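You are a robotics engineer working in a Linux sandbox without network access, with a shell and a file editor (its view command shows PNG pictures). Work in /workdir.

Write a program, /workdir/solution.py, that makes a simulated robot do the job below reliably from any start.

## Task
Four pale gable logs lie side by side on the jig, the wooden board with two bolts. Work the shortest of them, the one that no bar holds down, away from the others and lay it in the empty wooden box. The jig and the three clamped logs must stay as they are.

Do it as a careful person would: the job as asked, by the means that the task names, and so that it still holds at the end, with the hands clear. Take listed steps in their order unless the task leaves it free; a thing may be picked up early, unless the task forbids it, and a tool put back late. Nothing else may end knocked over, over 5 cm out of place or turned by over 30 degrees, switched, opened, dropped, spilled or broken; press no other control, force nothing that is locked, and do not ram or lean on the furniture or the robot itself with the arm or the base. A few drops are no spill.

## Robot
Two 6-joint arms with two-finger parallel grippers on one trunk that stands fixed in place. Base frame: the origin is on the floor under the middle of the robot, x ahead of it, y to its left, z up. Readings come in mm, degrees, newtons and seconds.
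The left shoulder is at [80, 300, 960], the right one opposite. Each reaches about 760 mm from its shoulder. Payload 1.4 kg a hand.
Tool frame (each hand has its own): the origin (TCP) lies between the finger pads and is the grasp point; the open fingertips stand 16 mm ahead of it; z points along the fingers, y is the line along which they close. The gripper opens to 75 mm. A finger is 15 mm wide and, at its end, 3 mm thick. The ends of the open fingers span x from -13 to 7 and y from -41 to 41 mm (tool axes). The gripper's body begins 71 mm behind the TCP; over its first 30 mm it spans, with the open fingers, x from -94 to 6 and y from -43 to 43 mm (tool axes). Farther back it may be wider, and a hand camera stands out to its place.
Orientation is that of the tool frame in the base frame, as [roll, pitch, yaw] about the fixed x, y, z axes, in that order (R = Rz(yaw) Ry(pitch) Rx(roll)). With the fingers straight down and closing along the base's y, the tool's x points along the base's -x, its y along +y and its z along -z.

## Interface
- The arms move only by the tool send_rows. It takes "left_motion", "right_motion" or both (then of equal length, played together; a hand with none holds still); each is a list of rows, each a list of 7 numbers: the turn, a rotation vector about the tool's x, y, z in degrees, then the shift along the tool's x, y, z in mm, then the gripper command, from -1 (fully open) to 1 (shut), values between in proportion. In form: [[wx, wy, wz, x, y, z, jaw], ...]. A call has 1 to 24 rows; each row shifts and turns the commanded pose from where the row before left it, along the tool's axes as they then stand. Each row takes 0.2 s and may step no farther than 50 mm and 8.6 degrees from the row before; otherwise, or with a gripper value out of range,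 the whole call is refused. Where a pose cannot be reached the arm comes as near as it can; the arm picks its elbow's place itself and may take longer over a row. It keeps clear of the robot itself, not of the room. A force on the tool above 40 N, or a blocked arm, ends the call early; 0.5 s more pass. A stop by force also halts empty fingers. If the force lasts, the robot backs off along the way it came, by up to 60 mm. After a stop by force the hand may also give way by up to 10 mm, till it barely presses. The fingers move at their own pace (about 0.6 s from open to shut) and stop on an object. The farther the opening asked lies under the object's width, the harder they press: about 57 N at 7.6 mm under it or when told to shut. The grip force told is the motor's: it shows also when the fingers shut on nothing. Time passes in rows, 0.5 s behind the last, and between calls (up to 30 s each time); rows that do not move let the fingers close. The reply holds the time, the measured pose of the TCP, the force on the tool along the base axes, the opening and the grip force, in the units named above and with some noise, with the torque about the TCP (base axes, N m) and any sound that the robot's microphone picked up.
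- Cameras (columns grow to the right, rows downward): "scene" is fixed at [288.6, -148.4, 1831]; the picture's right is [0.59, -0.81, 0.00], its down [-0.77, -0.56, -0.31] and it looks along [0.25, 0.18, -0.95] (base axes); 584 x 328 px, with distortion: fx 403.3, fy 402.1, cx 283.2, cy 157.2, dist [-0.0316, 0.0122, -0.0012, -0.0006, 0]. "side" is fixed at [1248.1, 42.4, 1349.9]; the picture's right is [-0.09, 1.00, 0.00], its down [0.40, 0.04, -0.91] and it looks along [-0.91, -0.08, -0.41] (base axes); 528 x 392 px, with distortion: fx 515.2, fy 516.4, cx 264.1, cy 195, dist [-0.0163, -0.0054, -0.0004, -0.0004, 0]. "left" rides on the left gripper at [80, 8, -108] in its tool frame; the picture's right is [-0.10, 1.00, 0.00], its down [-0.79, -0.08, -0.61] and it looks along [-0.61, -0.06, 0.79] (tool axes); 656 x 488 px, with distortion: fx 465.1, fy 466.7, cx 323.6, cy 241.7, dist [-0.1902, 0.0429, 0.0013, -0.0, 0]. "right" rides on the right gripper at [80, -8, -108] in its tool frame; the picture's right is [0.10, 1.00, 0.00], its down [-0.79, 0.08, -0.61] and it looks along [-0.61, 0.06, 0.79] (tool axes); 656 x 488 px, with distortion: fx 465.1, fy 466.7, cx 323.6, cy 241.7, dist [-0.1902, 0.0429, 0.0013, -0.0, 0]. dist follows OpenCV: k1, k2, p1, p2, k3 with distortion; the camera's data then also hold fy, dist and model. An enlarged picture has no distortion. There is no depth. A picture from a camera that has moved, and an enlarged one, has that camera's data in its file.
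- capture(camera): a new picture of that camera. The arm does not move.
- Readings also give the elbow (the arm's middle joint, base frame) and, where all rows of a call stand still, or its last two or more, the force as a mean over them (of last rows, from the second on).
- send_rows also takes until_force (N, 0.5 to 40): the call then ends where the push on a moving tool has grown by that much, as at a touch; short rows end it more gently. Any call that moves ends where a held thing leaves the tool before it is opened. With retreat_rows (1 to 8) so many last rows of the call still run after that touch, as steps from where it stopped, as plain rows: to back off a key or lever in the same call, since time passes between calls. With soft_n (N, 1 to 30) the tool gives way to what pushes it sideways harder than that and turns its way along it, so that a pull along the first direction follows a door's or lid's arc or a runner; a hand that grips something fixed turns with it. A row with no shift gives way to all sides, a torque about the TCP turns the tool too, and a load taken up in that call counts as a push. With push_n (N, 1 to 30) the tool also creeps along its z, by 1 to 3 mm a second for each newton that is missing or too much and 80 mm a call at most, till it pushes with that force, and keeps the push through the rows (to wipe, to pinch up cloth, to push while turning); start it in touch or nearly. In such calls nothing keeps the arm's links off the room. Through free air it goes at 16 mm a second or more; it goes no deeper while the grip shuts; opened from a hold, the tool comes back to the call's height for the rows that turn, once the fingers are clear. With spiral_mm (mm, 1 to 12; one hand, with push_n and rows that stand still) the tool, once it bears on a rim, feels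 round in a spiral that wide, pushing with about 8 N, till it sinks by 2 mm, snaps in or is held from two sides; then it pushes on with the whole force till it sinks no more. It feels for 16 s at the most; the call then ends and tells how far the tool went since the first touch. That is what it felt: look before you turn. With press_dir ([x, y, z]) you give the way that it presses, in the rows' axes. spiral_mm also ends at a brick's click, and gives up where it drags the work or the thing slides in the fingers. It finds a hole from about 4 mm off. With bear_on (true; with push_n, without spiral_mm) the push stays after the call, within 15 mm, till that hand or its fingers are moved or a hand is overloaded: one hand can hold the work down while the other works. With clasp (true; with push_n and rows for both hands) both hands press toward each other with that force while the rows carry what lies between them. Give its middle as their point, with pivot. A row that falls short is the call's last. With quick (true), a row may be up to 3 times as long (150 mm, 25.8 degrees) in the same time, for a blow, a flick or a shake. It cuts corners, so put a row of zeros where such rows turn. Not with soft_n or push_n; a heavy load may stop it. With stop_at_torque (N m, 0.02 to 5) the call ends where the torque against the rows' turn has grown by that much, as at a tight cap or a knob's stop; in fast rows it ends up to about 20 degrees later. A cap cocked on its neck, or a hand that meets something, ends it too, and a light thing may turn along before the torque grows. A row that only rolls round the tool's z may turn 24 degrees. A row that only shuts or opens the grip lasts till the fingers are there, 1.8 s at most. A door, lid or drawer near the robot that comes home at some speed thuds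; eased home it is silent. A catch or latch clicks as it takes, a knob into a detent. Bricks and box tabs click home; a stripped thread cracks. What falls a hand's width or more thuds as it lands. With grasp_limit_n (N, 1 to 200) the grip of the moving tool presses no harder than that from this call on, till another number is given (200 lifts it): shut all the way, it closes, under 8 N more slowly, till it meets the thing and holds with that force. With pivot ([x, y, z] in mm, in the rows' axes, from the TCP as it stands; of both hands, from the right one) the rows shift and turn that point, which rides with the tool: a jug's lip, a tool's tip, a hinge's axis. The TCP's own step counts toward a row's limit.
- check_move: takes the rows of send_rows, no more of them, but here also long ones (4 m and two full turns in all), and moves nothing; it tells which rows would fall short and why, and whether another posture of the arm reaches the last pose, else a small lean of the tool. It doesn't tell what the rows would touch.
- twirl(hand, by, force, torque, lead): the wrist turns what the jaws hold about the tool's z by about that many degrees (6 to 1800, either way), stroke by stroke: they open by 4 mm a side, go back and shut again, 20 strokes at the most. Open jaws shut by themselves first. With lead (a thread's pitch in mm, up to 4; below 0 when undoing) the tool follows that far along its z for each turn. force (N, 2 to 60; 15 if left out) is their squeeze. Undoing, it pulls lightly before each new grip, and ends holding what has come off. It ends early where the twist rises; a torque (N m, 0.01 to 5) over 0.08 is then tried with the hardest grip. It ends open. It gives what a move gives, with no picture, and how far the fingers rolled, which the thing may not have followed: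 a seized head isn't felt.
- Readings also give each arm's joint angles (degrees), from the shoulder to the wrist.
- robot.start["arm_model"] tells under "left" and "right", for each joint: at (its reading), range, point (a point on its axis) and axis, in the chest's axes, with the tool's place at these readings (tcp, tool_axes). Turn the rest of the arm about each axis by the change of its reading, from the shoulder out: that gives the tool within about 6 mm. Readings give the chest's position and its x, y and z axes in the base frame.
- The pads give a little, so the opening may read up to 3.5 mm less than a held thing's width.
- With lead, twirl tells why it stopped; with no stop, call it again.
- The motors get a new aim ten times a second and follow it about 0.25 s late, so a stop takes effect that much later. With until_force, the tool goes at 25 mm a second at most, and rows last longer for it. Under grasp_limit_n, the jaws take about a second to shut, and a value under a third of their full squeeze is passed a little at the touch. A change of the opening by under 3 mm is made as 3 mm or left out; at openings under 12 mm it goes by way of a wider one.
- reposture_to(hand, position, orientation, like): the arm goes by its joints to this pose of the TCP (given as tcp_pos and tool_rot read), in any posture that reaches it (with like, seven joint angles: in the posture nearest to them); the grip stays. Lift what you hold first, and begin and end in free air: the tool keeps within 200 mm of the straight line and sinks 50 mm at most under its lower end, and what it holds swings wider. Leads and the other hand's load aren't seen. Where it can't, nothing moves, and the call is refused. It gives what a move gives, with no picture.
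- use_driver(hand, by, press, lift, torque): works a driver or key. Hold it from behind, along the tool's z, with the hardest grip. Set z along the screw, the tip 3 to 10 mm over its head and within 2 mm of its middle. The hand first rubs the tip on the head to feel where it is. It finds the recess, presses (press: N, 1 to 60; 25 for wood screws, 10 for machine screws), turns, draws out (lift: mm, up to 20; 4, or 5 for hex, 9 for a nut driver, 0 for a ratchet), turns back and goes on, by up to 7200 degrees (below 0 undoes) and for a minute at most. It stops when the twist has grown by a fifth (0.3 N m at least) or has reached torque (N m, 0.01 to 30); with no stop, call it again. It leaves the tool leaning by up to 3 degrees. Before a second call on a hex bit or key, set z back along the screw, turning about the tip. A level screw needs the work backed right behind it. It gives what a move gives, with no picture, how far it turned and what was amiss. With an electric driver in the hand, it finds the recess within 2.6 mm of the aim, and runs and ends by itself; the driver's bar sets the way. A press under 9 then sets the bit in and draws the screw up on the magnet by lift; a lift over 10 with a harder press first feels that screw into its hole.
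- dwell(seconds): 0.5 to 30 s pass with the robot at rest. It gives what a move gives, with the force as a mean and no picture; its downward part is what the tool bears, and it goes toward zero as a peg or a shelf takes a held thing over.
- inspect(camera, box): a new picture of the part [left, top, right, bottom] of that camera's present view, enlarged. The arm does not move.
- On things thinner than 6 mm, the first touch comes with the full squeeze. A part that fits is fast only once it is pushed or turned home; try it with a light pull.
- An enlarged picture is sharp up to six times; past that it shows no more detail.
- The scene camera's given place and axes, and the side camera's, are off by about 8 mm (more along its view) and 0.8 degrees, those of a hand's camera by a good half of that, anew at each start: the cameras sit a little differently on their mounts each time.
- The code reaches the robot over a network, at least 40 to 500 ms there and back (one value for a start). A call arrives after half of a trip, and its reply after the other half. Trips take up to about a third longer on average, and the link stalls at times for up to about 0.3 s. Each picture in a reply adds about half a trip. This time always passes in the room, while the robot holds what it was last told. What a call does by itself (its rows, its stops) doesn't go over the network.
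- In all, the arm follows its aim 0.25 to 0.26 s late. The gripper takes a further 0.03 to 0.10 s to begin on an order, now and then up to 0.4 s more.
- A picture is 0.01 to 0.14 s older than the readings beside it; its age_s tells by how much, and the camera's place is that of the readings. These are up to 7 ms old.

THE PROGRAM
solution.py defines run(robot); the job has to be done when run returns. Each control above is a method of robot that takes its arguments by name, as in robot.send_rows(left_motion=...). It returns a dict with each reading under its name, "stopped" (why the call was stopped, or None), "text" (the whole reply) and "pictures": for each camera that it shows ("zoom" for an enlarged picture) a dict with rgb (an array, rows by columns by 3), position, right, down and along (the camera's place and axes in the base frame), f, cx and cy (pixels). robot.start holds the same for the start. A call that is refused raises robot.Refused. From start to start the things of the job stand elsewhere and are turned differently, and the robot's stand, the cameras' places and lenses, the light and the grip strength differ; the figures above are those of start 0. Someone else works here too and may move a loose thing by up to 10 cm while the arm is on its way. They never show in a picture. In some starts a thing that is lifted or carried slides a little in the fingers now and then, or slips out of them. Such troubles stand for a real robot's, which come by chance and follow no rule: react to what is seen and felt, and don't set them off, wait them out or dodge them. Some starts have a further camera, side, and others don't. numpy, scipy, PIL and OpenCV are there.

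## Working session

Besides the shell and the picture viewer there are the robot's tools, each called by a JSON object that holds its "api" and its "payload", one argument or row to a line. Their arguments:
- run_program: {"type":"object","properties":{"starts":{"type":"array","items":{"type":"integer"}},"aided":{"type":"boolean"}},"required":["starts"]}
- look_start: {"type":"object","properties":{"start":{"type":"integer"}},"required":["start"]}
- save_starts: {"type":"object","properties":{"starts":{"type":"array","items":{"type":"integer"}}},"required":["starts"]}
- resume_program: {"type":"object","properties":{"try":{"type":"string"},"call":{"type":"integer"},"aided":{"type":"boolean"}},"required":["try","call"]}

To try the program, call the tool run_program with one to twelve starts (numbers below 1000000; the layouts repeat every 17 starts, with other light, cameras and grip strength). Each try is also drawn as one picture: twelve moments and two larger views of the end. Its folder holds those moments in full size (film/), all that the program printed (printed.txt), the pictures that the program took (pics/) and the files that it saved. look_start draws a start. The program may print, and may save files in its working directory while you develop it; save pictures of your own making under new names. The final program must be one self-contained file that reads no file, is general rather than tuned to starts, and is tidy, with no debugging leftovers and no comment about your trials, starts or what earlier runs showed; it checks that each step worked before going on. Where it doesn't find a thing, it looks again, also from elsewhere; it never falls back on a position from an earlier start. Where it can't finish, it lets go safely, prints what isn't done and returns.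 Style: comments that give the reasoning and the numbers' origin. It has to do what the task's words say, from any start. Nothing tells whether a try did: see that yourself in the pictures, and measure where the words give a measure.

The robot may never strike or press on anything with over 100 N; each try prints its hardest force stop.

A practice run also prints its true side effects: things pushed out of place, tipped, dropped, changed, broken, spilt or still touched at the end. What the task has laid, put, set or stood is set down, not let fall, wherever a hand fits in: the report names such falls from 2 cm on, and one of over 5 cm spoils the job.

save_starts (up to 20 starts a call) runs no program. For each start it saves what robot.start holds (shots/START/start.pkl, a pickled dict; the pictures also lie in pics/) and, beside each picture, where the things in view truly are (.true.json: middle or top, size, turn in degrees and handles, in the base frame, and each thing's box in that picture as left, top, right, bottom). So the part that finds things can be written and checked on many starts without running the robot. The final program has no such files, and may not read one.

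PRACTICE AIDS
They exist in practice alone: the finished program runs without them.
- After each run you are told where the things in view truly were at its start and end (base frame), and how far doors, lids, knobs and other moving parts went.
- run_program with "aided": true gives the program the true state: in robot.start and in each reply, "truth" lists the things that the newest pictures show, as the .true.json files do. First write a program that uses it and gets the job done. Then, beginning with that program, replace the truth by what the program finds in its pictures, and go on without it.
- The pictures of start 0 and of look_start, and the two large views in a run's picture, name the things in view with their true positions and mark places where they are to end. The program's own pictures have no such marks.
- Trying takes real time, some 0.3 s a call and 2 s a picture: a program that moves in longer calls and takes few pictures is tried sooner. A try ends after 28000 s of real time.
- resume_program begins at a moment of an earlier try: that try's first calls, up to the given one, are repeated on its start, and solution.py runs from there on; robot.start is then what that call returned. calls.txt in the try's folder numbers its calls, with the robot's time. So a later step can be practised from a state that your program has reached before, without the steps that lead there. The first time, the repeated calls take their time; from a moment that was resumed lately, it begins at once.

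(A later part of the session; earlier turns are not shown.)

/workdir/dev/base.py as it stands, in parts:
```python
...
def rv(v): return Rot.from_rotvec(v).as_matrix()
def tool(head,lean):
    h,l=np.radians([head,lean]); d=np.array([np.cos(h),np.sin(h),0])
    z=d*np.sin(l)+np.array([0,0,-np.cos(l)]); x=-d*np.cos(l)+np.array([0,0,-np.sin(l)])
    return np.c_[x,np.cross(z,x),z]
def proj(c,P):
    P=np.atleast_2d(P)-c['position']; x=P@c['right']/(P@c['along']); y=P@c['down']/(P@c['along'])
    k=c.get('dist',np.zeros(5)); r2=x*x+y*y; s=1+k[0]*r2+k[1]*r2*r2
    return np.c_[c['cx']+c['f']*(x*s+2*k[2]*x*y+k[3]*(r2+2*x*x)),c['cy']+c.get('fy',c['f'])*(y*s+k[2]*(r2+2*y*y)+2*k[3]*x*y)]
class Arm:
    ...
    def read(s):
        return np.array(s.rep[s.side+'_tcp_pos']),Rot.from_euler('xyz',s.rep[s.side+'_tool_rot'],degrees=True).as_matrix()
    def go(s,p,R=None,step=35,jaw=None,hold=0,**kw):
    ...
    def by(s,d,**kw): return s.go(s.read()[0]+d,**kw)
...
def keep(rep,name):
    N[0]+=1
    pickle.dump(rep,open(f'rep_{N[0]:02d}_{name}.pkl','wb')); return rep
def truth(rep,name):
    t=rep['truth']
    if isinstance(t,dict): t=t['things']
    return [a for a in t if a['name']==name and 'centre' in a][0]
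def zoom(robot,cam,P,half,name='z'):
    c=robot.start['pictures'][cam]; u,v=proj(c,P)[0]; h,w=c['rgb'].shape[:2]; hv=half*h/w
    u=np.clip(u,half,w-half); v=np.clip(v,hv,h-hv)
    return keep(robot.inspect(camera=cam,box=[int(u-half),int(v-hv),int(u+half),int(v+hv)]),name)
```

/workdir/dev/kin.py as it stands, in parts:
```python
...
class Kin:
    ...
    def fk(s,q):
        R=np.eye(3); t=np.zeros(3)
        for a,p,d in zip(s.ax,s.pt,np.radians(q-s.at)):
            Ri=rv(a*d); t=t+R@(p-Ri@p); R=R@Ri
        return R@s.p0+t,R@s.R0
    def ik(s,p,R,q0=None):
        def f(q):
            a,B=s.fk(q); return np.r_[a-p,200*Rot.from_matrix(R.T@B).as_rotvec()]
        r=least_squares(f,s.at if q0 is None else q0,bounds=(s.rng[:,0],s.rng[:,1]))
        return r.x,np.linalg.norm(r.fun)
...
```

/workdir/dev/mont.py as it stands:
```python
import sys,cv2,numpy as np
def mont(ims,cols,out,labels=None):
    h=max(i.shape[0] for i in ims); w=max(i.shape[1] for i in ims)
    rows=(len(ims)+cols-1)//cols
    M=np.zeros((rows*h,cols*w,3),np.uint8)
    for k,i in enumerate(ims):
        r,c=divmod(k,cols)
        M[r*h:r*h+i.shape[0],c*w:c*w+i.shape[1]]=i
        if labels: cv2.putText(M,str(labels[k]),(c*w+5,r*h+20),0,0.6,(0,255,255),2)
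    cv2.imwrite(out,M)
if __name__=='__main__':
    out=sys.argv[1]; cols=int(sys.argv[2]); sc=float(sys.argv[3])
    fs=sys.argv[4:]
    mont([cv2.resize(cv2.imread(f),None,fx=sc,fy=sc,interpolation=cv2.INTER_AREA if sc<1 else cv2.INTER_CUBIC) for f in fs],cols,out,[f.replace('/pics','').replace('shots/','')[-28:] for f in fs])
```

{"api": "run_program", "payload": {
  "starts": [0],
  "aided": true
}}

```text
start 0: the program ran to its end; ended at 53 s after 51 calls; force stops 0; side effects: none; picture: runs/003_start0/film.png
truly, at the start (base frame, mm): shortest gable log middle [586.0, 171.0, 887.0], turned -60.0 degrees; kit box top [563.0, -148.0, 875.0], turned 116.0 degrees; kit box middle [563.0, -148.0, 900.0], turned 116.0 degrees; short gable log middle [602.0, 181.0, 888.0], turned -60.0 degrees; long gable log middle [619.0, 191.0, 890.0], turned -60.0 degrees; longest gable log middle [636.0, 201.0, 891.0], turned -60.0 degrees; long hold-down bar middle [659.0, 197.0, 906.0], turned -33.0 degrees; small parts jig middle [667.0, 230.0, 905.0], turned -90.0 degrees; left wing nut middle [661.0, 195.0, 921.0], turned -90.0 degrees; heel block middle [717.0, 161.0, 897.0], turned -120.0 degrees; heel block middle [665.0, 71.0, 893.0], turned -60.0 degrees; eraser middle [785.0, 390.0, 876.0], turned -102.0 degrees; sanding block middle [800.0, -370.0, 885.0], turned -82.0 degrees; pine offcut middle [791.0, -190.0, 877.0], turned -133.0 degrees; pine offcut middle [800.0, -145.0, 877.0], turned -9.0 degrees; pine offcut middle [794.0, -100.0, 877.0], turned -125.0 degrees
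truly, at the end (base frame, mm): shortest gable log middle [586.0, 171.0, 887.0], turned -59.0 degrees; kit box top [563.0, -148.0, 875.0], turned 116.0 degrees; kit box middle [563.0, -148.0, 900.0], turned 116.0 degrees; short gable log middle [602.0, 181.0, 888.0], turned -60.0 degrees; long gable log middle [619.0, 191.0, 890.0], turned -60.0 degrees; longest gable log middle [636.0, 201.0, 891.0], turned -60.0 degrees; left wing nut middle [661.0, 195.0, 921.0], turned -90.0 degrees; long hold-down bar middle [659.0, 197.0, 906.0], turned -33.0 degrees; small parts jig middle [667.0, 230.0, 905.0], turned -90.0 degrees; heel block middle [717.0, 161.0, 897.0], turned -120.0 degrees; heel block middle [665.0, 71.0, 893.0], turned -60.0 degrees; eraser middle [785.0, 390.0, 876.0], turned -102.0 degrees; sanding block middle [800.0, -370.0, 885.0], turned -82.0 degrees
8, 58.2, 0.0, 30.6, 73.1, 70.1, -45.1]
   tip [580.1 171.  908.9] [9.51, -1.15, 1.6]
left to [578.8 173.4 922.4] at [578.3 173.6 921.6] err [-0.5  0.2 -0.8] [ 0.1  0.1 -0. ] F [3.6, 0.1, 0.1] w 0.0 None 36.2 [10.8, 57.5, 0.0, 32.8, 71.7, 70.1, -45.1]
   tip [579.5 171.2 905.1] [11.61, -1.47, 2.19]
left to [578.3 173.6 918.6] at [578.9 173.3 919.8] err [ 0.6 -0.3  1.2] [-0.  -0.1  0. ] F [7.9, -1.7, 2.0] w 0.0 None 37.4 [10.8, 57.2, 0.0, 33.9, 70.8, 70.1, -45.1]
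   tip [580.2 170.9 903.3] [9.0, -0.92, 1.82]
left to [578.9 173.3 916.8] at [578.2 173.3 915.7] err [-0.7  0.  -1.1] [ 0.   0.1 -0. ] F [-3.7, 1.4, -2.2] w 0.0 None 38.6 [10.8, 56.5, 0.0, 36.1, 69.4, 70.1, -45.1]
   tip [579.4 170.9 899.2] [10.22, -1.39, 1.72]
left to [578.2 173.3 912.7] at [578.8 173.3 914.5] err [0.6 0.  1.8] [-0.  -0.1  0. ] F [6.7, 0.3, 0.8] w 0.0 None 39.8 [10.8, 56.4, 0.0, 36.6, 68.8, 70.1, -45.1]
   tip [580.1 170.9 898. ] [7.74, -0.95, 1.99]
left to [578.8 173.3 911.5] at [578.7 173.4 912.6] err [-0.1  0.1  1.1] [ 0.  -0.1  0. ] F [9.0, -0.4, 2.5] w 0.0 None 41.0 [10.8, 56.0, 0.0, 37.7, 68.0, 70.1, -45.1]
   tip [580.  171.  896.1] [9.24, -0.96, 2.84]
left to [578.7 161.4 912.6] at [580.  160.6 920.3] err [ 1.3 -0.8  7.7] [-0.4 -1.1 -0.1] F [-6.4, 1.7, -1.5] w 0.0 None 42.8 [12.1, 56.0, 0.0, 36.3, 67.9, 70.4, -43.9]
   tip [581.6 158.1 903.8] [-8.63, 2.16, -2.37]
left to [580.  148.6 920.3] at [580.  147.8 921.9] err [ 0.  -0.8  1.6] [-0.1 -0.3 -0. ] F [-6.5, 2.3, -1.3] w 0.0 None 44.4 [13.5, 56.8, 0.0, 34.4, 68.2, 70.8, -42.5]
   tip [581.7 145.3 905.4] [-7.34, 2.2, -1.69]
left to [580.  135.8 921.9] at [581.7 136.4 921.9] err [1.7 0.6 0. ] [-0.  -0.1  0. ] F [-7.5, 1.9, -0.9] w 0.0 None 46.0 [14.7, 58.9, 0.0, 30.5, 69.5, 71.2, -41.3]
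   tip [583.4 133.9 905.4] [-9.76, 2.77, -2.69]
left to [581.7 124.4 921.9] at [581.4 124.  921.4] err [-0.3 -0.4 -0.5] [0. 0. 0.] F [-6.5, 2.4, -1.4] w 0.0 None 47.6 [16.0, 61.0, 0.0, 26.7, 70.9, 71.7, -40.0]
   tip [583.1 121.5 904.9] [-7.16, 2.15, -1.3]
left to [581.4 124.  966.4] at [580.5 123.7 932.3] err [ -0.9  -0.3 -34.1] [0. 0. 0.] F [-2.1, 1.2, 0.1] w 0.0 None 48.7 [16.1, 64.4, 0.0, 17.5, 76.7, 71.7, -39.9]
left to [580.5 123.7 932.3] at [580.  124.1 932. ] err [-0.5  0.4 -0.3] [0.1 0.2 0.1] F [-0.8, 0.5, 0.5] w 75.0 None 50.7 [16.1, 65.1, 0.0, 16.0, 77.6, 71.8, -39.9]
left to [ 380.  330. 1000.] at [382.9 328.3 996.8] err [ 2.9 -1.7 -3.2] [ 0.1  0.2 -0.4] F [4.2, -0.4, 1.1] w 75.0 None 53.2 [-5.0, 7.4, 0.0, 92.1, 65.7, 88.7, -5.2]
```

```bash
cd /workdir; R=runs/003_start0; head -24 $R/printed.txt | cut -c1-260; ls $R/pics | grep png | tr '\n' ' '; python3 - <<'E'
import cv2,glob,sys,numpy as np
sys.path.insert(0,'dev'); from mont import mont
fs=sorted(glob.glob('runs/003_start0/pics/*zoom.png'))
g=lambda f:(255*(cv2.imread(f)/255.)**0.45).astype(np.uint8)
mont([g(f) for f in fs[0:12:2]],3,'dev/m1.png')
fs2=sorted(glob.glob('runs/003_start0/pics/*left.png'))[1:]
mont([cv2.imread(f) for f in fs2+fs[12:]],3,'dev/m2.png')
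E
```

```text
right to [ 400. -300. 1000.] at [ 401.3 -297.7  994.1] err [ 1.3  2.3 -5.9] [-0.2  0.9  0.2] F [3.7, -0.6, 1.0] w 75.0 None 1.4 [0.4, 11.8, 0.0, 87.6, 66.5, 90.2, 0.1]
right to [ 430. -130. 1020.] at [ 429.7 -135.7 1028.4] err [-0.3 -5.7  8.4] [ 0.1 -1.1 -0.6] F [-3.4, 0.4, -2.5] w 75.0 None 5.2 [22.1, 28.1, 0.0, 57.2, 85.6, 71.9, -66.0]
right to [ 430. -130. 1020.] at [ 428.9 -130.5 1023. ] err [-1.1 -0.5  3. ] [ 0.  -0.6  0.1] F [0.3, -1.3, 0.4] w 0.0 None 6.8 [22.7, 28.8, 0.0, 57.4, 85.4, 71.8, -66.1]
right to [ 430. -130. 1020.] at [ 429.9 -127.  1017.2] err [-0.1  3.  -2.8] [0.4 0.5 0.5] F [-3.8, -2.3, -2.6] w 0.0 None 10.8 [25.8, 23.9, 0.0, 66.6, 71.6, 97.9, 24.0]
right to [ 430. -130. 1020.] at [ 429.9 -129.1 1017.8] err [-0.1  0.9 -2.2] [-0.1  0.5 -0.1] F [-0.9, -0.3, -1.0] w 75.0 None 12.5 [25.7, 23.9, 0.0, 66.5, 71.9, 98.5, 24.5]
right to [ 600. -130. 1120.] at [ 598.6 -129.4 1129.9] err [-1.4  0.6  9.9] [ 0.6 -0.6  0.2] F [0.0, 0.1, 2.5] w 75.0 None 15.9 [24.3, 14.9, 0.0, 94.0, -14.1, 114.0, 2.6]
right to [ 600. -130. 1120.] at [ 600.3 -129.6 1118.3] err [ 0.3  0.4 -1.7] [-0.3  0.1  0.1] F [0.4, -0.2, 1.3] w 38.1 None 17.5 [24.2, 15.6, 0.0, 95.0, -15.0, 114.1, 2.0]
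right to [ 380. -330. 1000.] at [ 378.9 -329.6  997. ] err [-1.1  0.4 -3. ] [-0.8  0.2 -0.4] F [-7.3, 0.6, -4.8] w 38.1 None 20.6 [-4.9, 6.5, 0.0, 93.1, 65.6, 89.6, -4.6]
left to [400. 300. 990.] at [400.3 301.3 985.3] err [ 0.3  1.3 -4.7] [0.3 0.8 0.2] F [-0.8, 0.6, -2.9] w 75.0 None 21.8 [-0.1, 11.3, 0.0, 90.1, 64.3, 90.3, 0.0]
left to [574.6 191.1 971.3] at [566.6 195.7 977.9] err [-8.   4.6  6.6] [ 0.1 -0.2  2.6] F [-3.7, 0.8, -0.3] w 75.0 None 24.2 [8.7, 58.7, 0.0, 17.0, 85.5, 70.2, -45.5]
left to [594.6 156.1 936.3] at [567.5 188.8 975.4] err [-27.1  32.7  39.1] [ 0.1 -0.4  1.9] F [-1.3, 0.5, 0.4] w 75.0 None 25.1 [9.4, 60.0, 0.0, 15.0, 86.1, 70.2, -45.5]
left to [594.6 156.1 936.3] at [573.1 184.4 970.4] err [-21.5  28.3  34.1] [-0.2 -1.1  1.6] F [-1.8, 1.6, 0.6] w 75.0 None 25.9 [9.8, 60.5, 0.0, 15.5, 84.3, 70.1, -45.4]
left to [573.1 184.4 970.4] at [572.8 182.6 969.1] err [-0.3 -1.8 -1.3] [-0.   0.1 -0.2] F [-1.5, 1.5, 1.2] w 0.0 None 28.2 [9.9, 60.5, 0.0, 15.8, 84.1, 70.1, -45.5]
left to [594.6 156.1 923.3] at [576.8 174.5 950. ] err [-17.8  18.4  26.7] [-0.  -0.1  0.7] F [-2.2, 0.6, 0.6] w 0.0 None 29.1 [10.7, 62.2, 0.0, 17.0, 82.0, 70.1, -45.2]
left to [576.8 174.5 947. ] at [579.2 173.9 944.6] err [ 2.4 -0.6 -2.4] [-0.  -0.1  0. ] F [4.1, -0.4, -0.3] w 0.0 None 30.3 [10.7, 61.6, 0.0, 19.6, 79.9, 70.1, -45.2]
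   tip [580.7 171.5 928.1] [1.24, -0.16, 0.26]
left to [579.2 173.9 941.6] at [578.4 174.2 932.1] err [-0.8  0.3 -9.5] [ 0.2  1.2 -0.1] F [7.8, -1.1, 0.8] w 0.0 None 31.5 [10.7, 60.7, 0.0, 24.1, 77.4, 70.1, -45.2]
   tip [579.6 171.8 915.5] [8.44, -0.76, 0.38]
left to [578.4 174.2 929.1] at [578.9 173.9 931.2] err [ 0.5 -0.3  2.1] [-0.1 -0.4  0. ] F [6.9, -0.7, 0.8] w 0.0 None 32.7 [10.7, 59.3, 0.0, 27.0, 75.5, 70.1, -45.2]
   tip [580.2 171.5 914.7] [8.87, -0.89, 1.19]
left to [578.9 173.9 928.2] at [579.4 173.7 927.5] err [ 0.5 -0.2 -0.7] [ 0.   0.1 -0. ] F [8.0, 0.0, 1.1] w 0.0 None 33.9 [10.7, 59.1, 0.0, 28.3, 74.6, 70.1, -45.2]
   tip [580.6 171.3 911. ] [9.45, -0.98, 1.64]
left to [579.4 173.7 924.5] at [578.8 173.4 925.4] err [-0.6 -0.3  0.9] [-0.1 -0.1  0. ] F [7.7, -1.0, 0.9] w 0.0 None 35.1 [10.8, 58.2, 0.0, 30.6, 73.1, 70.1, -45.1]
   tip [580.1 171.  908.9] [9.51, -1.15, 1.6]
000_left.png 000_right.png 000_scene.png 000_side.png 004_zoom.png 005_zoom.png 007_zoom.png 008_zoom.png 011_zoom.png 012_zoom.png 014_zoom.png 015_zoom.png 018_zoom.png 019_zoom.png 021_zoom.png 022_zoom.png 027_left.png 030_left.png 033_left.png 047_left.png 048_zoom.png 054_left.png 057_left.png 060_zoom.png 
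```

View /workdir/dev/m1.png

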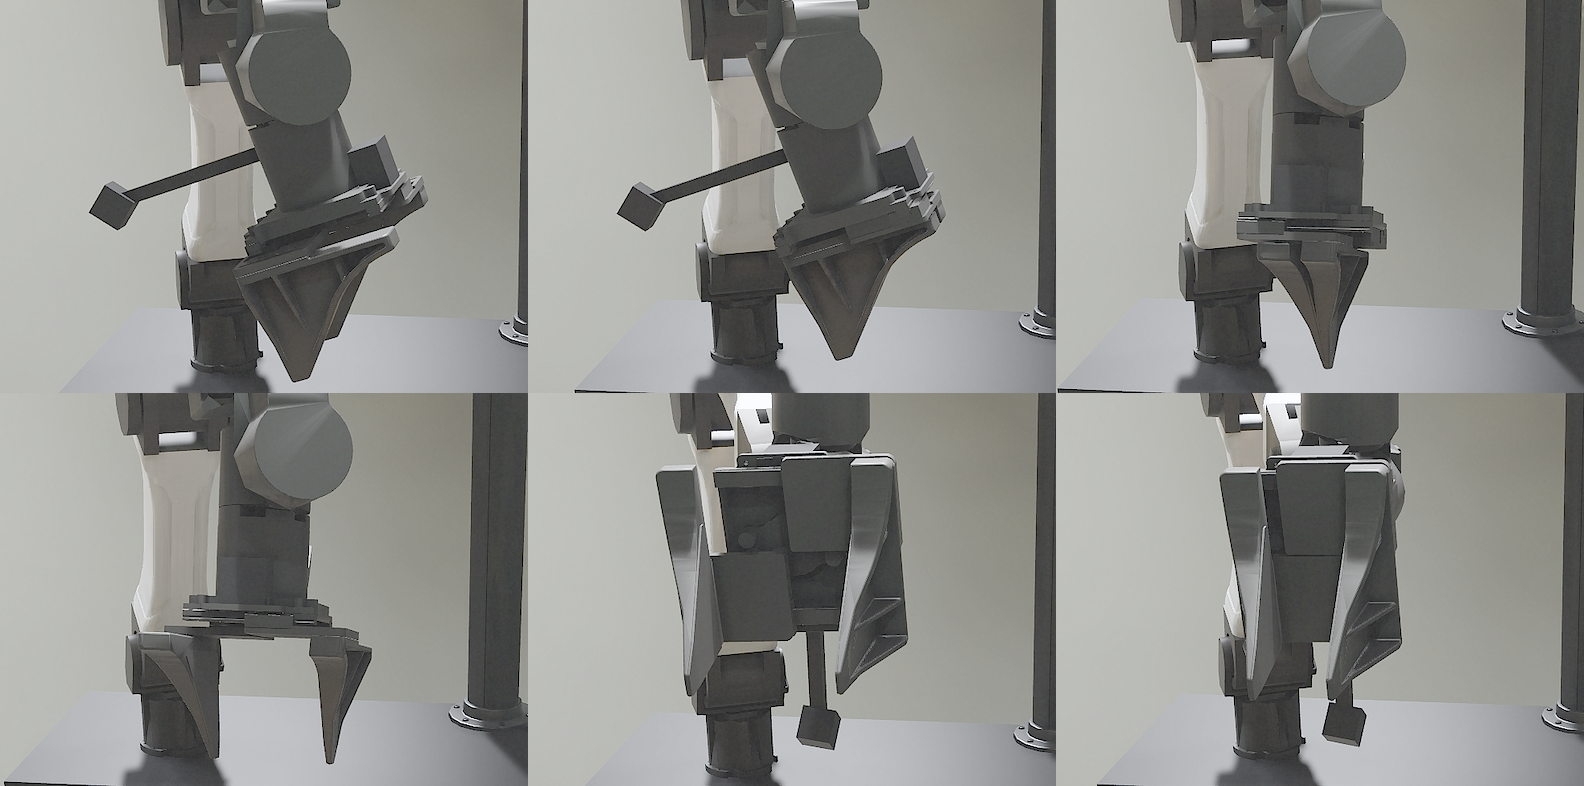

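View /workdir/dev/m2.png

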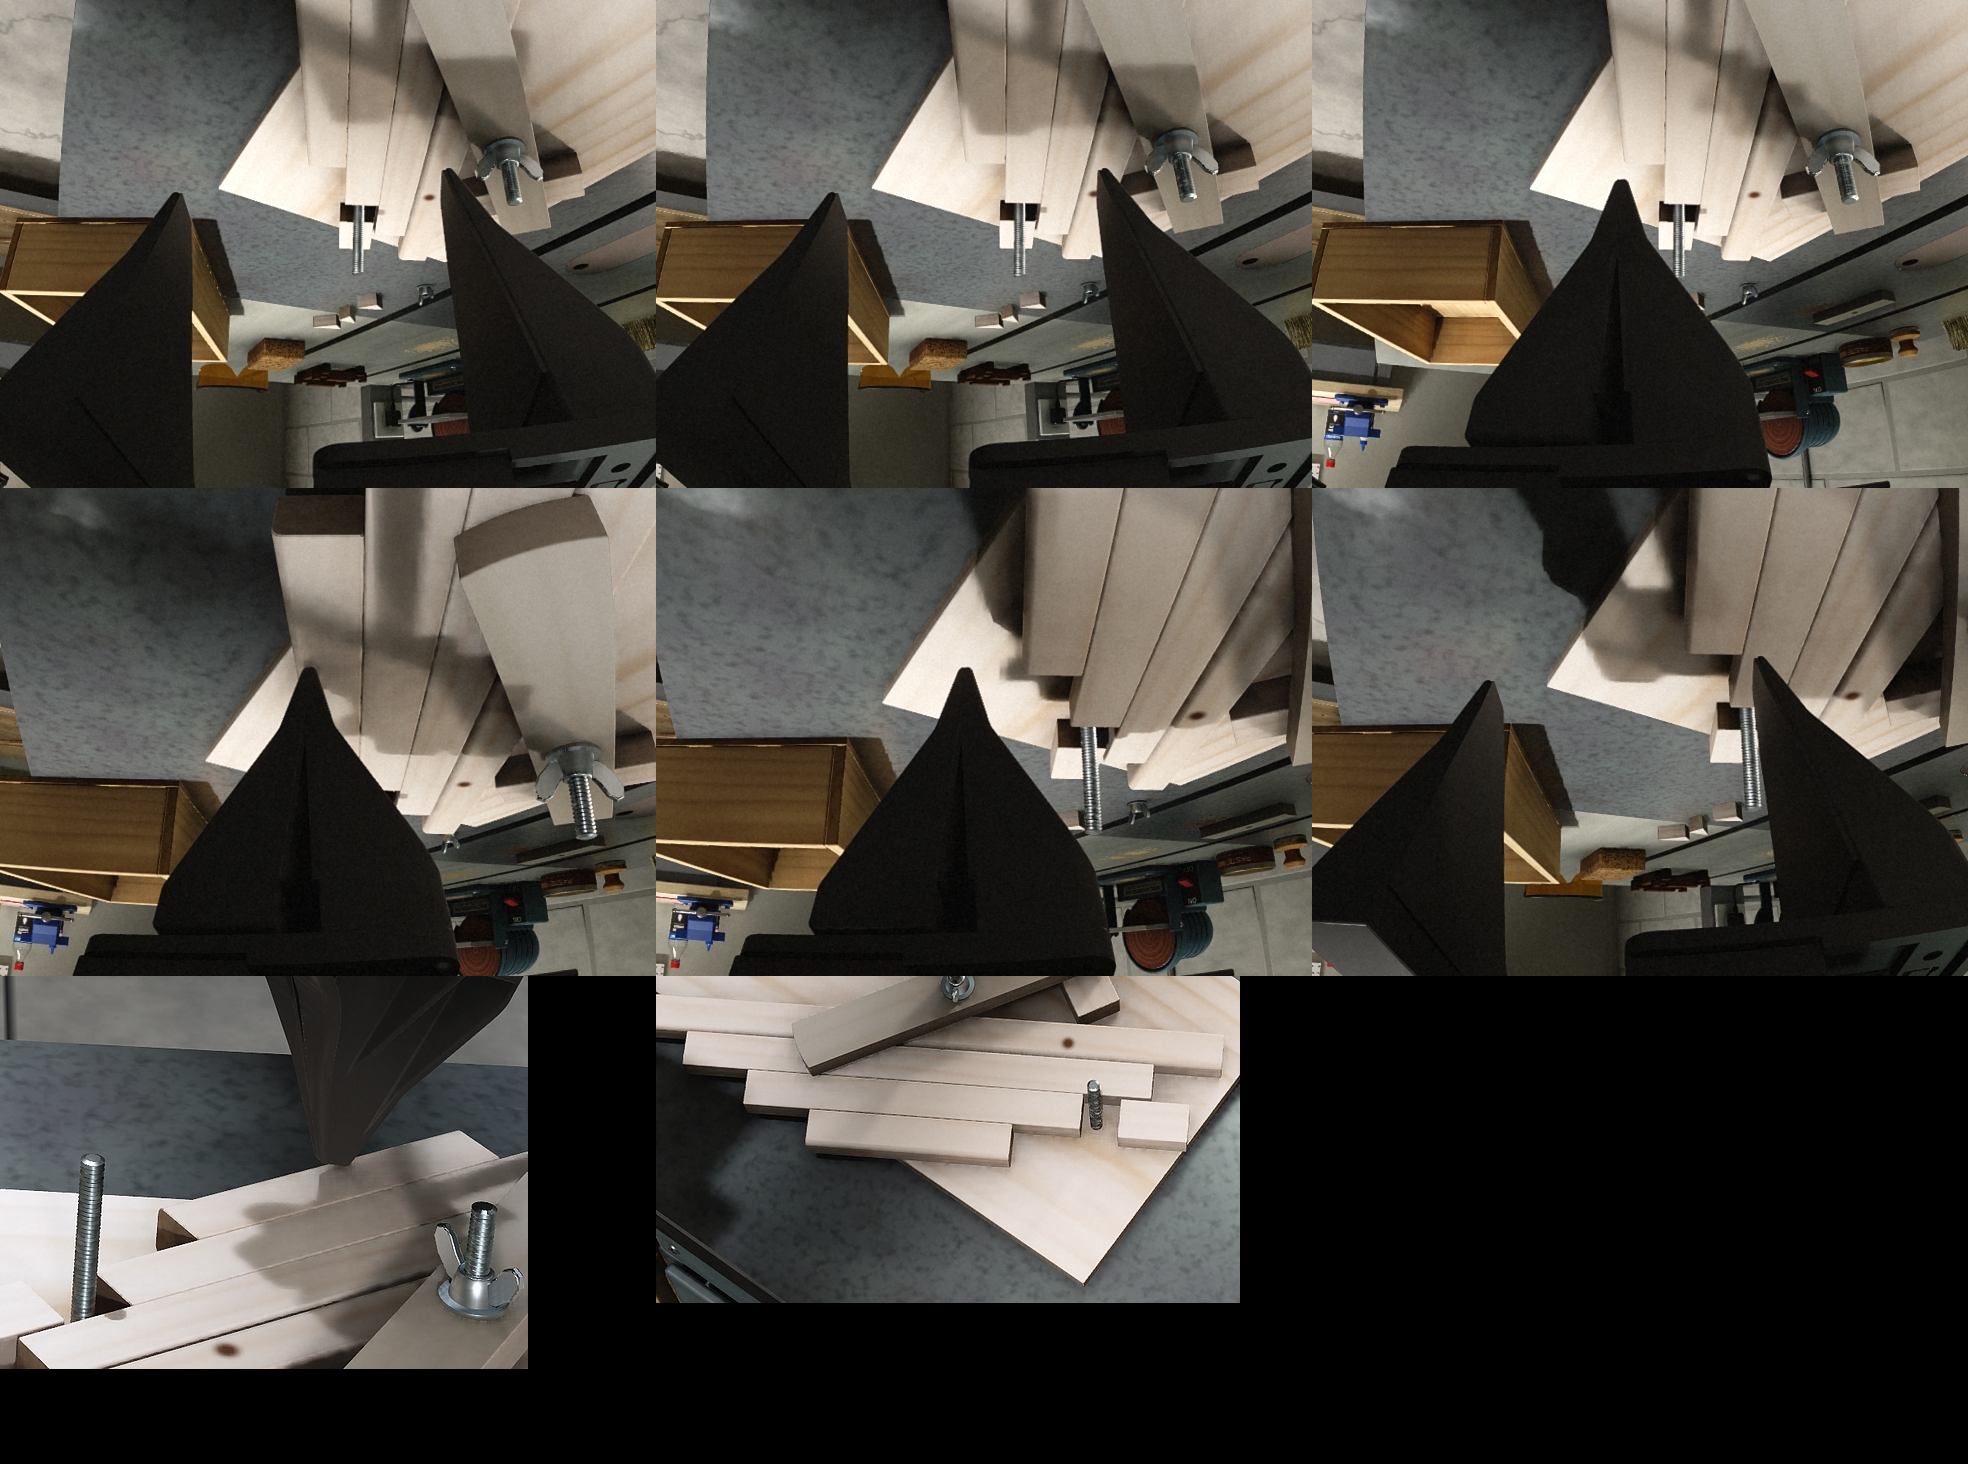

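```bash
cd /workdir; cat dev/base.py > solution.py; cat >> solution.py <<'E'
LOG=[]
def step(A,p,R,hold=0,stp=30):
    p0,R0=A.cp,A.cR
    w=Rot.from_matrix(R0.T@R).as_rotvec()
    n=int(max(1,np.ceil(np.linalg.norm(p-p0)/stp),np.ceil(np.degrees(np.linalg.norm(w))/7)))
    rows=[]; Rc=R0
    for i in range(n):
        rows.append([*np.degrees(w/n),*(Rc.T@(p-p0)/n),A.jaw]); Rc=Rc@rv(w/n)
    rows+=[[0,0,0,0,0,0,A.jaw]]*hold
    A.rep=A.r.send_rows(**{A.side+'_motion':[[float(v) for v in r] for r in rows]})
    A.cp,A.cR=p,R
    LOG.append((A.side,p,R,{k:v for k,v in A.rep.items() if k not in('pictures','truth')}))
def run(robot):
    st=robot.start
    L=Arm(robot,'left'); L.cp,L.cR=L.read()
    c=np.array(truth(st,'shortest gable log')['centre'])
    rng=np.random.default_rng(0)
    step(L,np.array([400,300,990.]),tool(0,15))
    for p,R in [(np.array([500,200,990.]),tool(-30,25)),(np.array([570,180,960.]),tool(-60,40))]:
        step(L,p,R)
        for i in range(25):
            step(L,p+rng.uniform(-12,12,3),rv(np.radians(rng.uniform(-2,2,3)))@R,hold=int(rng.integers(0,2))*2)
    pickle.dump(LOG,open('log.pkl','wb'))
    ax=np.array([.5,-.866,.04]); top=c+20*ax+[0,0,7]
    R=tool(-60,36)
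    tip=lambda: L.read()[0]+L.read()[1]@[5,0,16]
    p=top-R@[5,0,16]
    L.go(p-60*R[:,2],R,jaw=1,hold=2); keep(robot.capture(camera='left'),'left')
    L.go(p-25*R[:,2],R); L.go(p-25*R[:,2],R); keep(robot.capture(camera='left'),'left')
    L.go(p+[0,0,8],R); L.go(p+[0,0,8],R); keep(robot.capture(camera='left'),'left')
    dn=[float(v) for v in L.read()[1].T@[0,0,-1]]
    L.by([0,0,0],hold=10,push_n=4,press_dir=dn); print('   tip',tip(),L.rep.get('left_mean force'))
    keep(robot.capture(camera='left'),'left')
    for i in range(2):
        L.by([0,-24,0],step=3,push_n=4,press_dir=dn); print('   tip',tip(),L.rep.get('left_mean force'))
        keep(robot.capture(camera='left'),'left')
    L.by([0,0,10],step=5); print('   tip',tip())
    L.by(-50*R[:,2],step=10)
    L.by([0,0,0],jaw=-0.2,hold=4); keep(robot.capture(camera='left'),'left')
    L.go([380,330,1000],tool(0,15))
    zoom(robot,'scene',top,60)
E
```

```text
(no output)
```

{"api": "run_program", "payload": {
  "starts": [0],
  "aided": true
}}

```text
start 0: the program ran to its end; ended at 74 s after 73 calls; force stops 0; side effects: none; picture: runs/004_start0/film.png
truly, at the start (base frame, mm): shortest gable log middle [586.0, 171.0, 887.0], turned -60.0 degrees; kit box top [563.0, -148.0, 875.0], turned 116.0 degrees; kit box middle [563.0, -148.0, 900.0], turned 116.0 degrees; short gable log middle [602.0, 181.0, 888.0], turned -60.0 degrees; long gable log middle [619.0, 191.0, 890.0], turned -60.0 degrees; longest gable log middle [636.0, 201.0, 891.0], turned -60.0 degrees; long hold-down bar middle [659.0, 197.0, 906.0], turned -33.0 degrees; small parts jig middle [667.0, 230.0, 905.0], turned -90.0 degrees; left wing nut middle [661.0, 195.0, 921.0], turned -90.0 degrees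; heel block middle [717.0, 161.0, 897.0], turned -120.0 degrees; heel block middle [665.0, 71.0, 893.0], turned -60.0 degrees; eraser middle [785.0, 390.0, 876.0], turned -102.0 degrees; sanding block middle [800.0, -370.0, 885.0], turned -82.0 degrees; pine offcut middle [791.0, -190.0, 877.0], turned -133.0 degrees; pine offcut middle [800.0, -145.0, 877.0], turned -9.0 degrees; pine offcut middle [794.0, -100.0, 877.0], turned -125.0 degrees
truly, at the end (base frame, mm): shortest gable log middle [587.0, 137.0, 887.0], turned -61.0 degrees; kit box top [563.0, -148.0, 875.0], turned 116.0 degrees; kit box middle [563.0, -148.0, 900.0], turned 116.0 degrees; short gable log middle [603.0, 181.0, 888.0], turned -59.0 degrees; long gable log middle [619.0, 191.0, 890.0], turned -59.0 degrees; longest gable log middle [636.0, 201.0, 891.0], turned -60.0 degrees; left wing nut middle [661.0, 195.0, 921.0], turned -90.0 degrees; long hold-down bar middle [659.0, 197.0, 906.0], turned -33.0 degrees; small parts jig middle [667.0, 230.0, 905.0], turned -90.0 degrees; heel block middle [717.0, 161.0, 897.0], turned -120.0 degrees; heel block middle [665.0, 71.0, 893.0], turned -60.0 degrees; sanding block middle [800.0, -370.0, 885.0], turned -82.0 degrees; pine offcut middle [791.0, -190.0, 877.0], turned -133.0 degrees; eraser middle [785.0, 390.0, 876.0], turned -102.0 degrees; pine offcut middle [800.0, -145.0, 877.0], turned -9.0 degrees; pine offcut middle [794.0, -100.0, 877.0], turned -125.0 degrees
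left to [575.7 188.9 959.2] at [577.  187.1 975.3] err [ 1.3 -1.8 16.1] [-0.3 -2.4  0.4] F [-8.0, 0.6, -2.3] w 0.0 None 55.5 [7.0, 43.8, 0.0, 48.6, 61.5, 62.2, -46.6]
left to [586.  171.  930.9] at [584.2 173.8 927.9] err [-1.8  2.8 -3. ] [ 0.1  0.7 -0.2] F [-2.8, 0.8, 0.9] w 0.0 None 56.6 [8.4, 49.3, 0.0, 48.9, 58.4, 62.6, -45.8]
left to [586.  171.  930.9] at [586.1 170.4 928.7] err [ 0.1 -0.6 -2.2] [ 0.3  0.1 -0.2] F [5.9, 0.1, 2.4] w 0.0 None 57.4 [8.8, 49.3, 0.0, 48.9, 57.7, 62.9, -45.6]
left to [593.3 158.3 918.7] at [592.7 158.6 920.2] err [-0.6  0.3  1.5] [-0.1 -0.1  0.2] F [-10.0, 1.9, -0.9] w 0.0 None 58.3 [9.9, 51.4, 0.0, 47.2, 56.3, 63.2, -43.9]
left to [593.3 158.3 918.7] at [592.9 157.7 919.8] err [-0.4 -0.6  1.1] [-0.1 -0.1  0.1] F [-5.6, 0.5, 0.0] w 0.0 None 59.1 [10.0, 51.4, 0.0, 47.2, 56.2, 63.2, -43.8]
left to [592.9 157.7 919.8] at [595.7 156.5 912.8] err [ 2.8 -1.2 -7. ] [-0.4 -0.8  0.1] F [6.0, -0.6, 6.2] w 0.0 None 62.0 [10.0, 51.1, 0.0, 49.7, 53.1, 63.0, -43.7]
   tip [598.6 151.7 897. ] [5.17, 0.02, 4.85]
left to [595.7 132.5 912.8] at [600.1 137.2 913.1] err [4.4 4.7 0.3] [-0.2 -1.6  0.2] F [-5.1, 1.7, 3.1] w 0.0 None 64.3 [12.1, 51.3, 0.0, 49.9, 50.2, 64.1, -41.5]
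   tip [603.5 132.4 897.4] None
left to [600.1 113.2 913.1] at [604.5 113.5 913.4] err [4.4 0.3 0.3] [-0.5 -1.2  0.1] F [-12.0, 5.3, 3.0] w 0.0 None 66.6 [14.5, 52.4, 0.0, 48.5, 48.1, 65.2, -38.9]
   tip [608.2 108.6 897.8] None
left to [604.5 113.5 923.4] at [602.8 110.6 914. ] err [-1.7 -2.9 -9.4] [ 0.2  0.5 -0.1] F [-9.9, 2.4, -0.3] w 0.0 None 67.7 [14.8, 52.9, 0.0, 47.2, 49.3, 65.3, -38.8]
   tip [606.4 105.7 898.4]
left to [588.1 136.1 954.5] at [580.8 132.5 922. ] err [ -7.3  -3.6 -32.5] [ 1.4  4.7 -0. ] F [-1.6, -0.5, -2.4] w 0.0 None 69.3 [13.1, 50.9, 0.0, 47.3, 56.9, 64.8, -40.6]
left to [580.8 132.5 922. ] at [580.8 132.6 926.5] err [0.  0.1 4.5] [-0.1 -0.4 -0. ] F [-1.1, 0.6, -1.4] w 45.4 None 71.3 [13.1, 50.5, 0.0, 47.2, 57.0, 64.8, -40.6]
left to [ 380.  330. 1000.] at [ 384.5  331.7 1002.8] err [4.5 1.7 2.8] [-0.7 -1.2 -0.7] F [4.4, 0.2, 3.3] w 45.4 None 73.8 [-6.0, 6.7, 0.0, 91.7, 65.6, 87.5, -6.3]
```

```bash
cd /workdir; R=runs/004_start0; python3 dev/mont.py dev/m2.png 4 0.75 $(ls $R/pics/*left.png | tail -n +2) $R/pics/*zoom.png; cat > dev/t2.py <<'E'
import sys; sys.path.insert(0,'dev')
from kin import *
import pickle
np.set_printoptions(precision=2,suppress=True,linewidth=200)
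d=pickle.load(open('shots/0/start.pkl','rb')); K=Kin(d,'left')
L=pickle.load(open('runs/004_start0/log.pkl','rb'))
qp=K.at
for side,p,R,rep in L[:2]+L[2:12]+L[27:]:
    qm=np.array(rep['left_joint angles'])[K.idx]
    pm=np.array(rep['left_tcp_pos']); Rm=Rot.from_euler('xyz',rep['left_tool_rot'],degrees=True).as_matrix()
    qm2,_=K.ik(pm,Rm,qm)
    qc,e=K.ik(p,R,qm)
    print('fkerr',K.fk(qm)[0]-pm,'dq',qm2-qp,'e',qc-qm2,'perr',pm-p); qp=qm2
E
python3 dev/t2.py
```

```text
fkerr [-0.1  -0.22 -0.31] dq [  0.14 -15.4   -2.83   4.15  -0.04   0.1 ] e [ 0.16 -0.63 -0.51  0.44 -0.26  0.15] perr [ 0.1  1.8 -5.8]
fkerr [0.05 0.36 0.15] dq [ 11.6   15.57 -20.86  -4.32  -7.46 -16.49] e [ 0.14  0.81 -1.01  0.24 -0.48 -0.15] perr [-2.5  2.9  0.8]
fkerr [0.09 0.67 0.05] dq [ 0.01  1.69 -0.58 -1.05 -1.44  1.9 ] e [ 0.02  0.64 -0.25  0.09 -0.39  0.24] perr [-0.39  1.53  3.52]
fkerr [-0.05 -0.23  0.35] dq [ 0.52 -0.73 -1.3   1.03  3.28 -0.67] e [ 0.07 -0.37 -0.83  0.35 -0.03 -0.34] perr [-1.11  0.65 -6.94]
fkerr [-0.33  0.1  -0.42] dq [-0.12 -2.11  6.24 -1.72 -0.85 -2.05] e [-0.21 -0.77  0.23 -0.29 -0.49 -0.56] perr [-0.31 -0.51 -4.72]
fkerr [-0.12  0.13 -0.25] dq [ 1.32  0.2  -2.63  1.77 -0.15  1.57] e [ 0.09  0.15 -1.44  0.98 -0.4   0.04] perr [-0.68  2.12 -5.69]
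fkerr [-0.2  -0.27 -0.05] dq [-3.21  5.09 -9.14  4.14 -1.39 -3.03] e [-0.06  0.63 -0.91  0.56 -0.36 -0.01] perr [-0.93  0.76  0.55]
fkerr [-0.25 -0.09 -0.19] dq [ 0.98 -0.13  3.56 -2.29  0.37  3.32] e [ 0.37 -0.41 -0.64  0.36 -0.06  0.33] perr [ 0.18  3.39 -6.15]
fkerr [-0.13  0.11  0.06] dq [ 0.35 -4.24  6.22 -3.99  0.05 -1.53] e [ 0.32 -0.61  0.14 -0.01 -0.06 -0.23] perr [ 1.21  2.28 -3.82]
fkerr [-0.08 -0.2   0.49] dq [ 0.09  0.09 -0.23  1.38  0.08 -0.81] e [ 0.34  0.47 -0.52  0.37  0.2  -0.09] perr [-0.15  2.04  1.08]
fkerr [ 0.18  0.16 -0.21] dq [ 0.51  2.47 -4.61 -0.17 -0.78  3.3 ] e [ 0.37  0.55 -0.55  0.28 -0.1   0.14] perr [-0.24  3.49  1.53]
fkerr [0.07 0.06 0.4 ] dq [-0.38 -2.93  6.34 -1.16 -1.12 -2.17] e [-0.08 -1.34  0.86 -0.7  -0.44 -0.15] perr [ 0.95  0.39 -5.96]
fkerr [-0.07  0.09  0.04] dq [ -4.51  14.05 -15.02  -3.52 -21.29 -28.52] e [-0.2   0.48 -0.41  0.4  -0.54 -0.32] perr [-0.1 -0.5  1.9]
fkerr [ 0.03 -0.21 -0.21] dq [-1.13  4.28 -6.52  2.97 -0.9   0.37] e [-0.21  0.55 -0.38  0.42 -0.43  0.27] perr [ 0.46 -0.72  2.89]
fkerr [0.03 0.   0.25] dq [ 1.02 -4.75  7.1  -4.    0.58  1.32] e [ 0.31 -1.06  0.4  -0.46  0.18  0.29] perr [ 0.44  2.44 -7.48]
fkerr [ 0.24  0.32 -0.39] dq [ -0.98   5.05 -12.63  10.96  -0.16  -4.48] e [-0.28  0.53  0.51 -0.07 -0.24 -0.24] perr [ 0.57 -2.1   7.18]
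fkerr [-0.1  -0.15 -0.14] dq [  0.23  -6.7   16.68 -12.35  -0.45   3.92] e [ 0.02 -1.45  1.11 -0.73 -0.28  0.28] perr [ 1.71  0.92 -7.35]
fkerr [0.23 0.3  0.23] dq [ 1.56  0.08 -0.29 -1.95  1.82  1.22] e [ 0.24  0.37 -0.63 -0.29  0.29  0.29] perr [-2.88  1.94 -0.62]
fkerr [ 0.12 -0.13  0.41] dq [ 0.78  3.89 -9.96  8.27  0.7  -2.37] e [ 0.23  1.03 -0.94  0.75  0.05 -0.02] perr [0.19 1.95 4.76]
fkerr [ 0.28 -0.19  0.31] dq [-0.81  3.1  -4.13  3.49 -2.05 -1.55] e [-0.16  0.79 -0.81  0.4  -0.35  0.1 ] perr [-1.04 -0.28  2.64]
fkerr [-0.24 -0.31  0.15] dq [ -1.64  -5.87  15.86 -12.91   0.05   1.31] e [ 0.08 -1.29  0.39 -0.24 -0.25  0.28] perr [ 0.8   1.44 -9.55]
fkerr [0.11 0.36 0.08] dq [ 0.19  0.37 -6.27  6.73  1.42  0.4 ] e [ 0.2   0.91 -0.56  0.62  0.37  0.08] perr [0.62 0.74 5.86]
fkerr [ 0.11  0.35 -0.23] dq [ 2.08 -0.    4.35 -3.56  0.45  0.54] e [ 0.33 -0.68  0.18 -0.13  0.05  0.15] perr [ 0.84  2.83 -4.99]
fkerr [0.09 0.24 0.34] dq [-0.79  0.67 -6.14  2.76 -1.04  0.51] e [-0.19  1.29 -1.02  0.73 -0.34  0.3 ] perr [-0.67 -0.53  6.24]
fkerr [ 0.01  0.11 -0.2 ] dq [-0.1  -1.92  8.92 -4.24  1.13  0.02] e [-0.09 -1.45  0.29 -0.5   0.13  0.35] perr [ -1.23  -0.79 -11.33]
fkerr [-0.03  0.01 -0.47] dq [ -1.12   5.58 -14.82   8.11  -0.61  -2.11] e [-0.04  0.77  0.1   0.26 -0.38  0.03] perr [1.49 0.58 7.45]
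fkerr [0.23 0.44 0.31] dq [ 1.54 -0.15  3.38 -3.65 -0.16  3.8 ] e [ 0.14 -1.56  0.11 -0.32 -0.19  0.19] perr [ -0.23   1.93 -13.94]
fkerr [ 0.02 -0.3  -0.15] dq [-0.85 -1.56  0.99  1.31 -1.98 -0.97] e [-0.4  -1.35  0.96  0.01 -0.47 -0.36] perr [ 2.65 -2.84 -6.76]
fkerr [-0.15 -0.46  0.23] dq [ 0.06 -0.05  0.21 -0.82 -0.07 -1.59] e [-0.19  0.33 -1.45  0.96 -0.32 -0.41] perr [-1.58 -0.83 -4.42]
fkerr [-0.17 -0.19  0.08] dq [ 0.23 -0.68  4.52 -0.46  0.81 -1.61] e [ 0.09 -1.26  1.04 -0.32  0.25 -0.39] perr [ 2.   -0.37 -5.21]
fkerr [0.06 0.32 0.39] dq [-0.56  0.2  -5.92  2.31  1.75  1.5 ] e [-0.25 -0.25  0.04  0.28  0.13  0.33] perr [ 0.91 -2.61 -1.46]
fkerr [-0.03 -0.4  -0.24] dq [-0.57  0.09 -0.96  2.12 -1.64 -0.29] e [-0.07  0.62 -0.42  0.53 -0.4  -0.06] perr [0.71 0.32 3.37]
fkerr [ 0.18 -0.    0.3 ] dq [-0.45 -1.36  7.63 -4.91 -2.29 -2.31] e [-0.26 -1.18 -0.08  0.   -0.68 -0.4 ] perr [ -0.65  -0.62 -11.3 ]
fkerr [-0.07 -0.23  0.31] dq [ 0.47  0.35 -3.99  1.63  0.71  2.94] e [ 0.39  0.82 -0.49  0.53  0.08  0.5 ] perr [1.42 3.43 5.13]
fkerr [ 0.07  0.21 -0.22] dq [-0.77  2.82 -4.15  1.94 -0.47 -1.36] e [-0.41  0.12  0.23  0.08 -0.55 -0.17] perr [ 0.53 -2.42  1.9 ]
fkerr [-0.05 -0.19  0.66] dq [ 0.26 -2.18  3.65 -1.42  0.8  -0.58] e [ 0.05 -1.74  1.39 -0.93 -0.04 -0.31] perr [ 1.23  0.28 -8.53]
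fkerr [-0.11 -0.22 -0.43] dq [ 0.42  1.49 -3.35  0.94 -0.51  0.5 ] e [ 0.23  1.17 -0.84  1.03 -0.47 -0.08] perr [1.93 3.16 6.48]
fkerr [ 0.05 -0.34  0.48] dq [ 0.78 -0.3   3.9  -3.36  3.29  0.38] e [ 0.29 -1.39  0.69 -0.79  0.38  0.38] perr [-0.21  1.85 -9.13]
```

View /workdir/dev/m2.png

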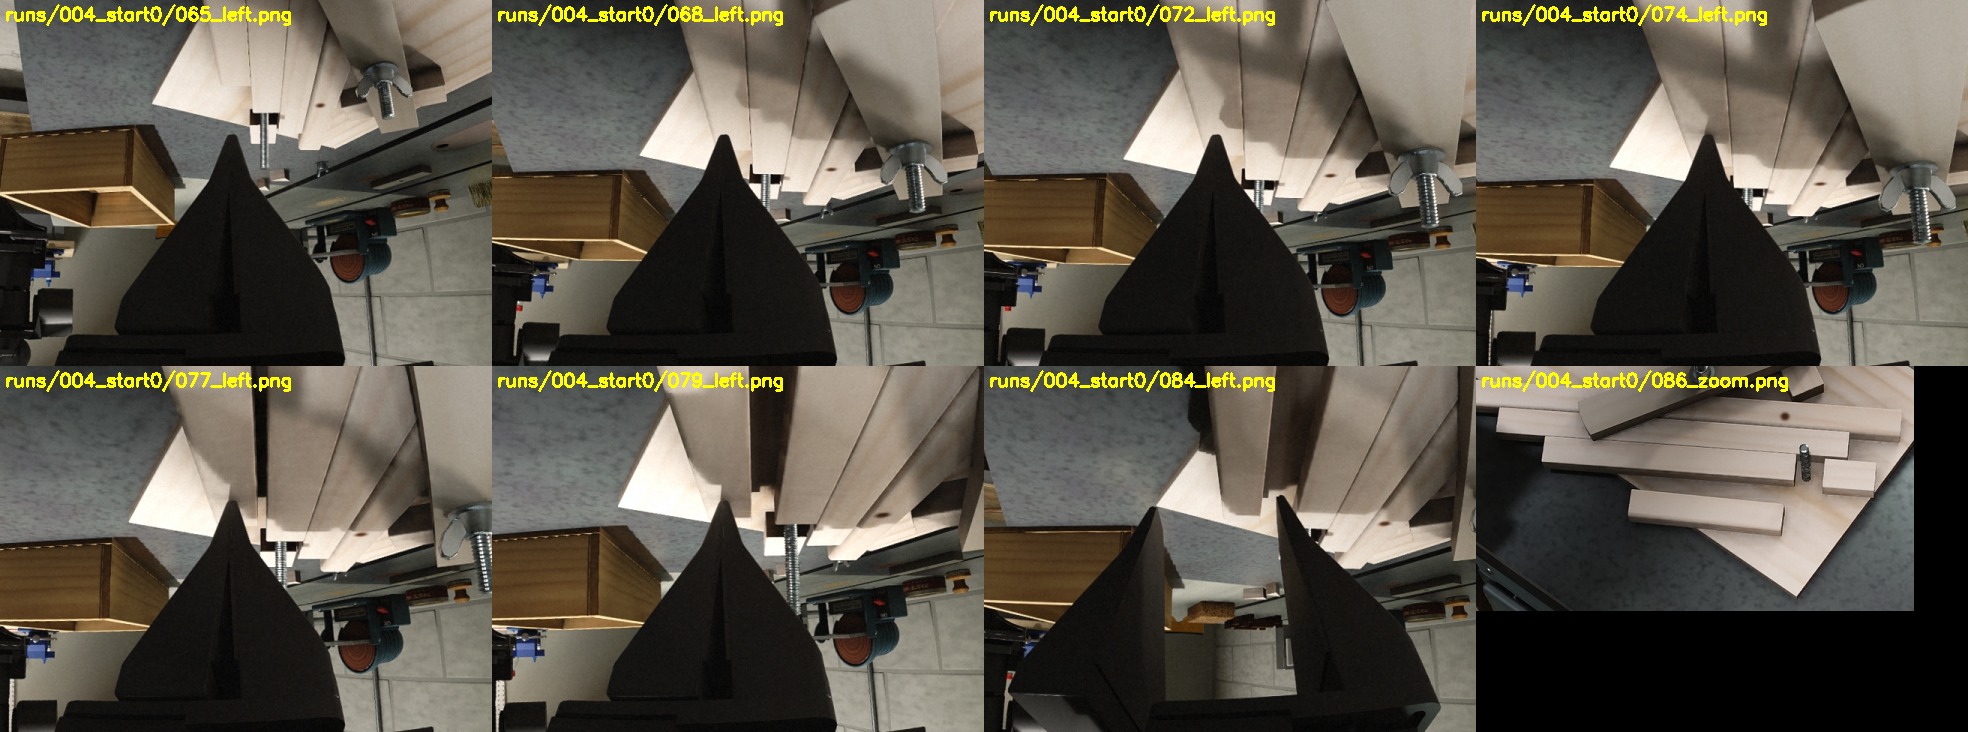

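```bash
cd /workdir; cat > dev/t3.py <<'E'
import sys; sys.path.insert(0,'dev')
from base import *
from mont import mont
import glob,json
ims=[]
for s in [0,1,5,6,10,14]:
    d=pickle.load(open(f'shots/{s}/start.pkl','rb')); c=d['pictures']['scene']
    xs=np.arange(900,300,-1.5); ys=np.arange(500,-480,-1.5)
    X,Y=np.meshgrid(xs,ys,indexing='ij')
    uv=proj(c,np.c_[X.ravel(),Y.ravel(),np.full(X.size,870)]).reshape(*X.shape,2).astype(np.float32)
    im=cv2.remap(c['rgb'][...,::-1],uv[...,0],uv[...,1],cv2.INTER_CUBIC)
    for x in range(400,900,50):
        r=int((900-x)/1.5); cv2.line(im,(0,r),(25,r),(0,255,0),1); cv2.putText(im,str(x),(28,r+4),0,.4,(0,255,0))
    ims.append(im)
mont(ims,3,'dev/m1.png')
ims=[]
for k in (3,5,7):
    r=pickle.load(open(glob.glob(f'runs/003_start0/rep_{k:02d}*')[0],'rb')); c=r['pictures']['zoom']
    p=np.array(r['right_tcp_pos']); R=Rot.from_euler('xyz',r['right_tool_rot'],degrees=True).as_matrix()
    im=cv2.resize((255*(c['rgb'][...,::-1]/255.)**.45).astype(np.uint8),None,fx=1.5,fy=1.5)
    for a in range(-100,121,20):
        for z in range(-164,17,20):
            u,v=proj(c,p+R@([a,0,z] if k==3 else [0,a,z]))[0]*1.5
            cv2.circle(im,(int(u),int(v)),2,(0,0,255) if a==0 or z==16 else (0,255,0),-1)
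    ims.append(im[:,60:700])
mont(ims,3,'dev/m2.png')
E
python3 dev/t3.py
```

```text
Traceback (most recent call last):
  File "/workdir/dev/t3.py", line 19, in <module>
    p=np.array(r['right_tcp_pos']); R=Rot.from_euler('xyz',r['right_tool_rot'],degrees=True).as_matrix()
               ~^^^^^^^^^^^^^^^^^
KeyError: 'right_tcp_pos'
```

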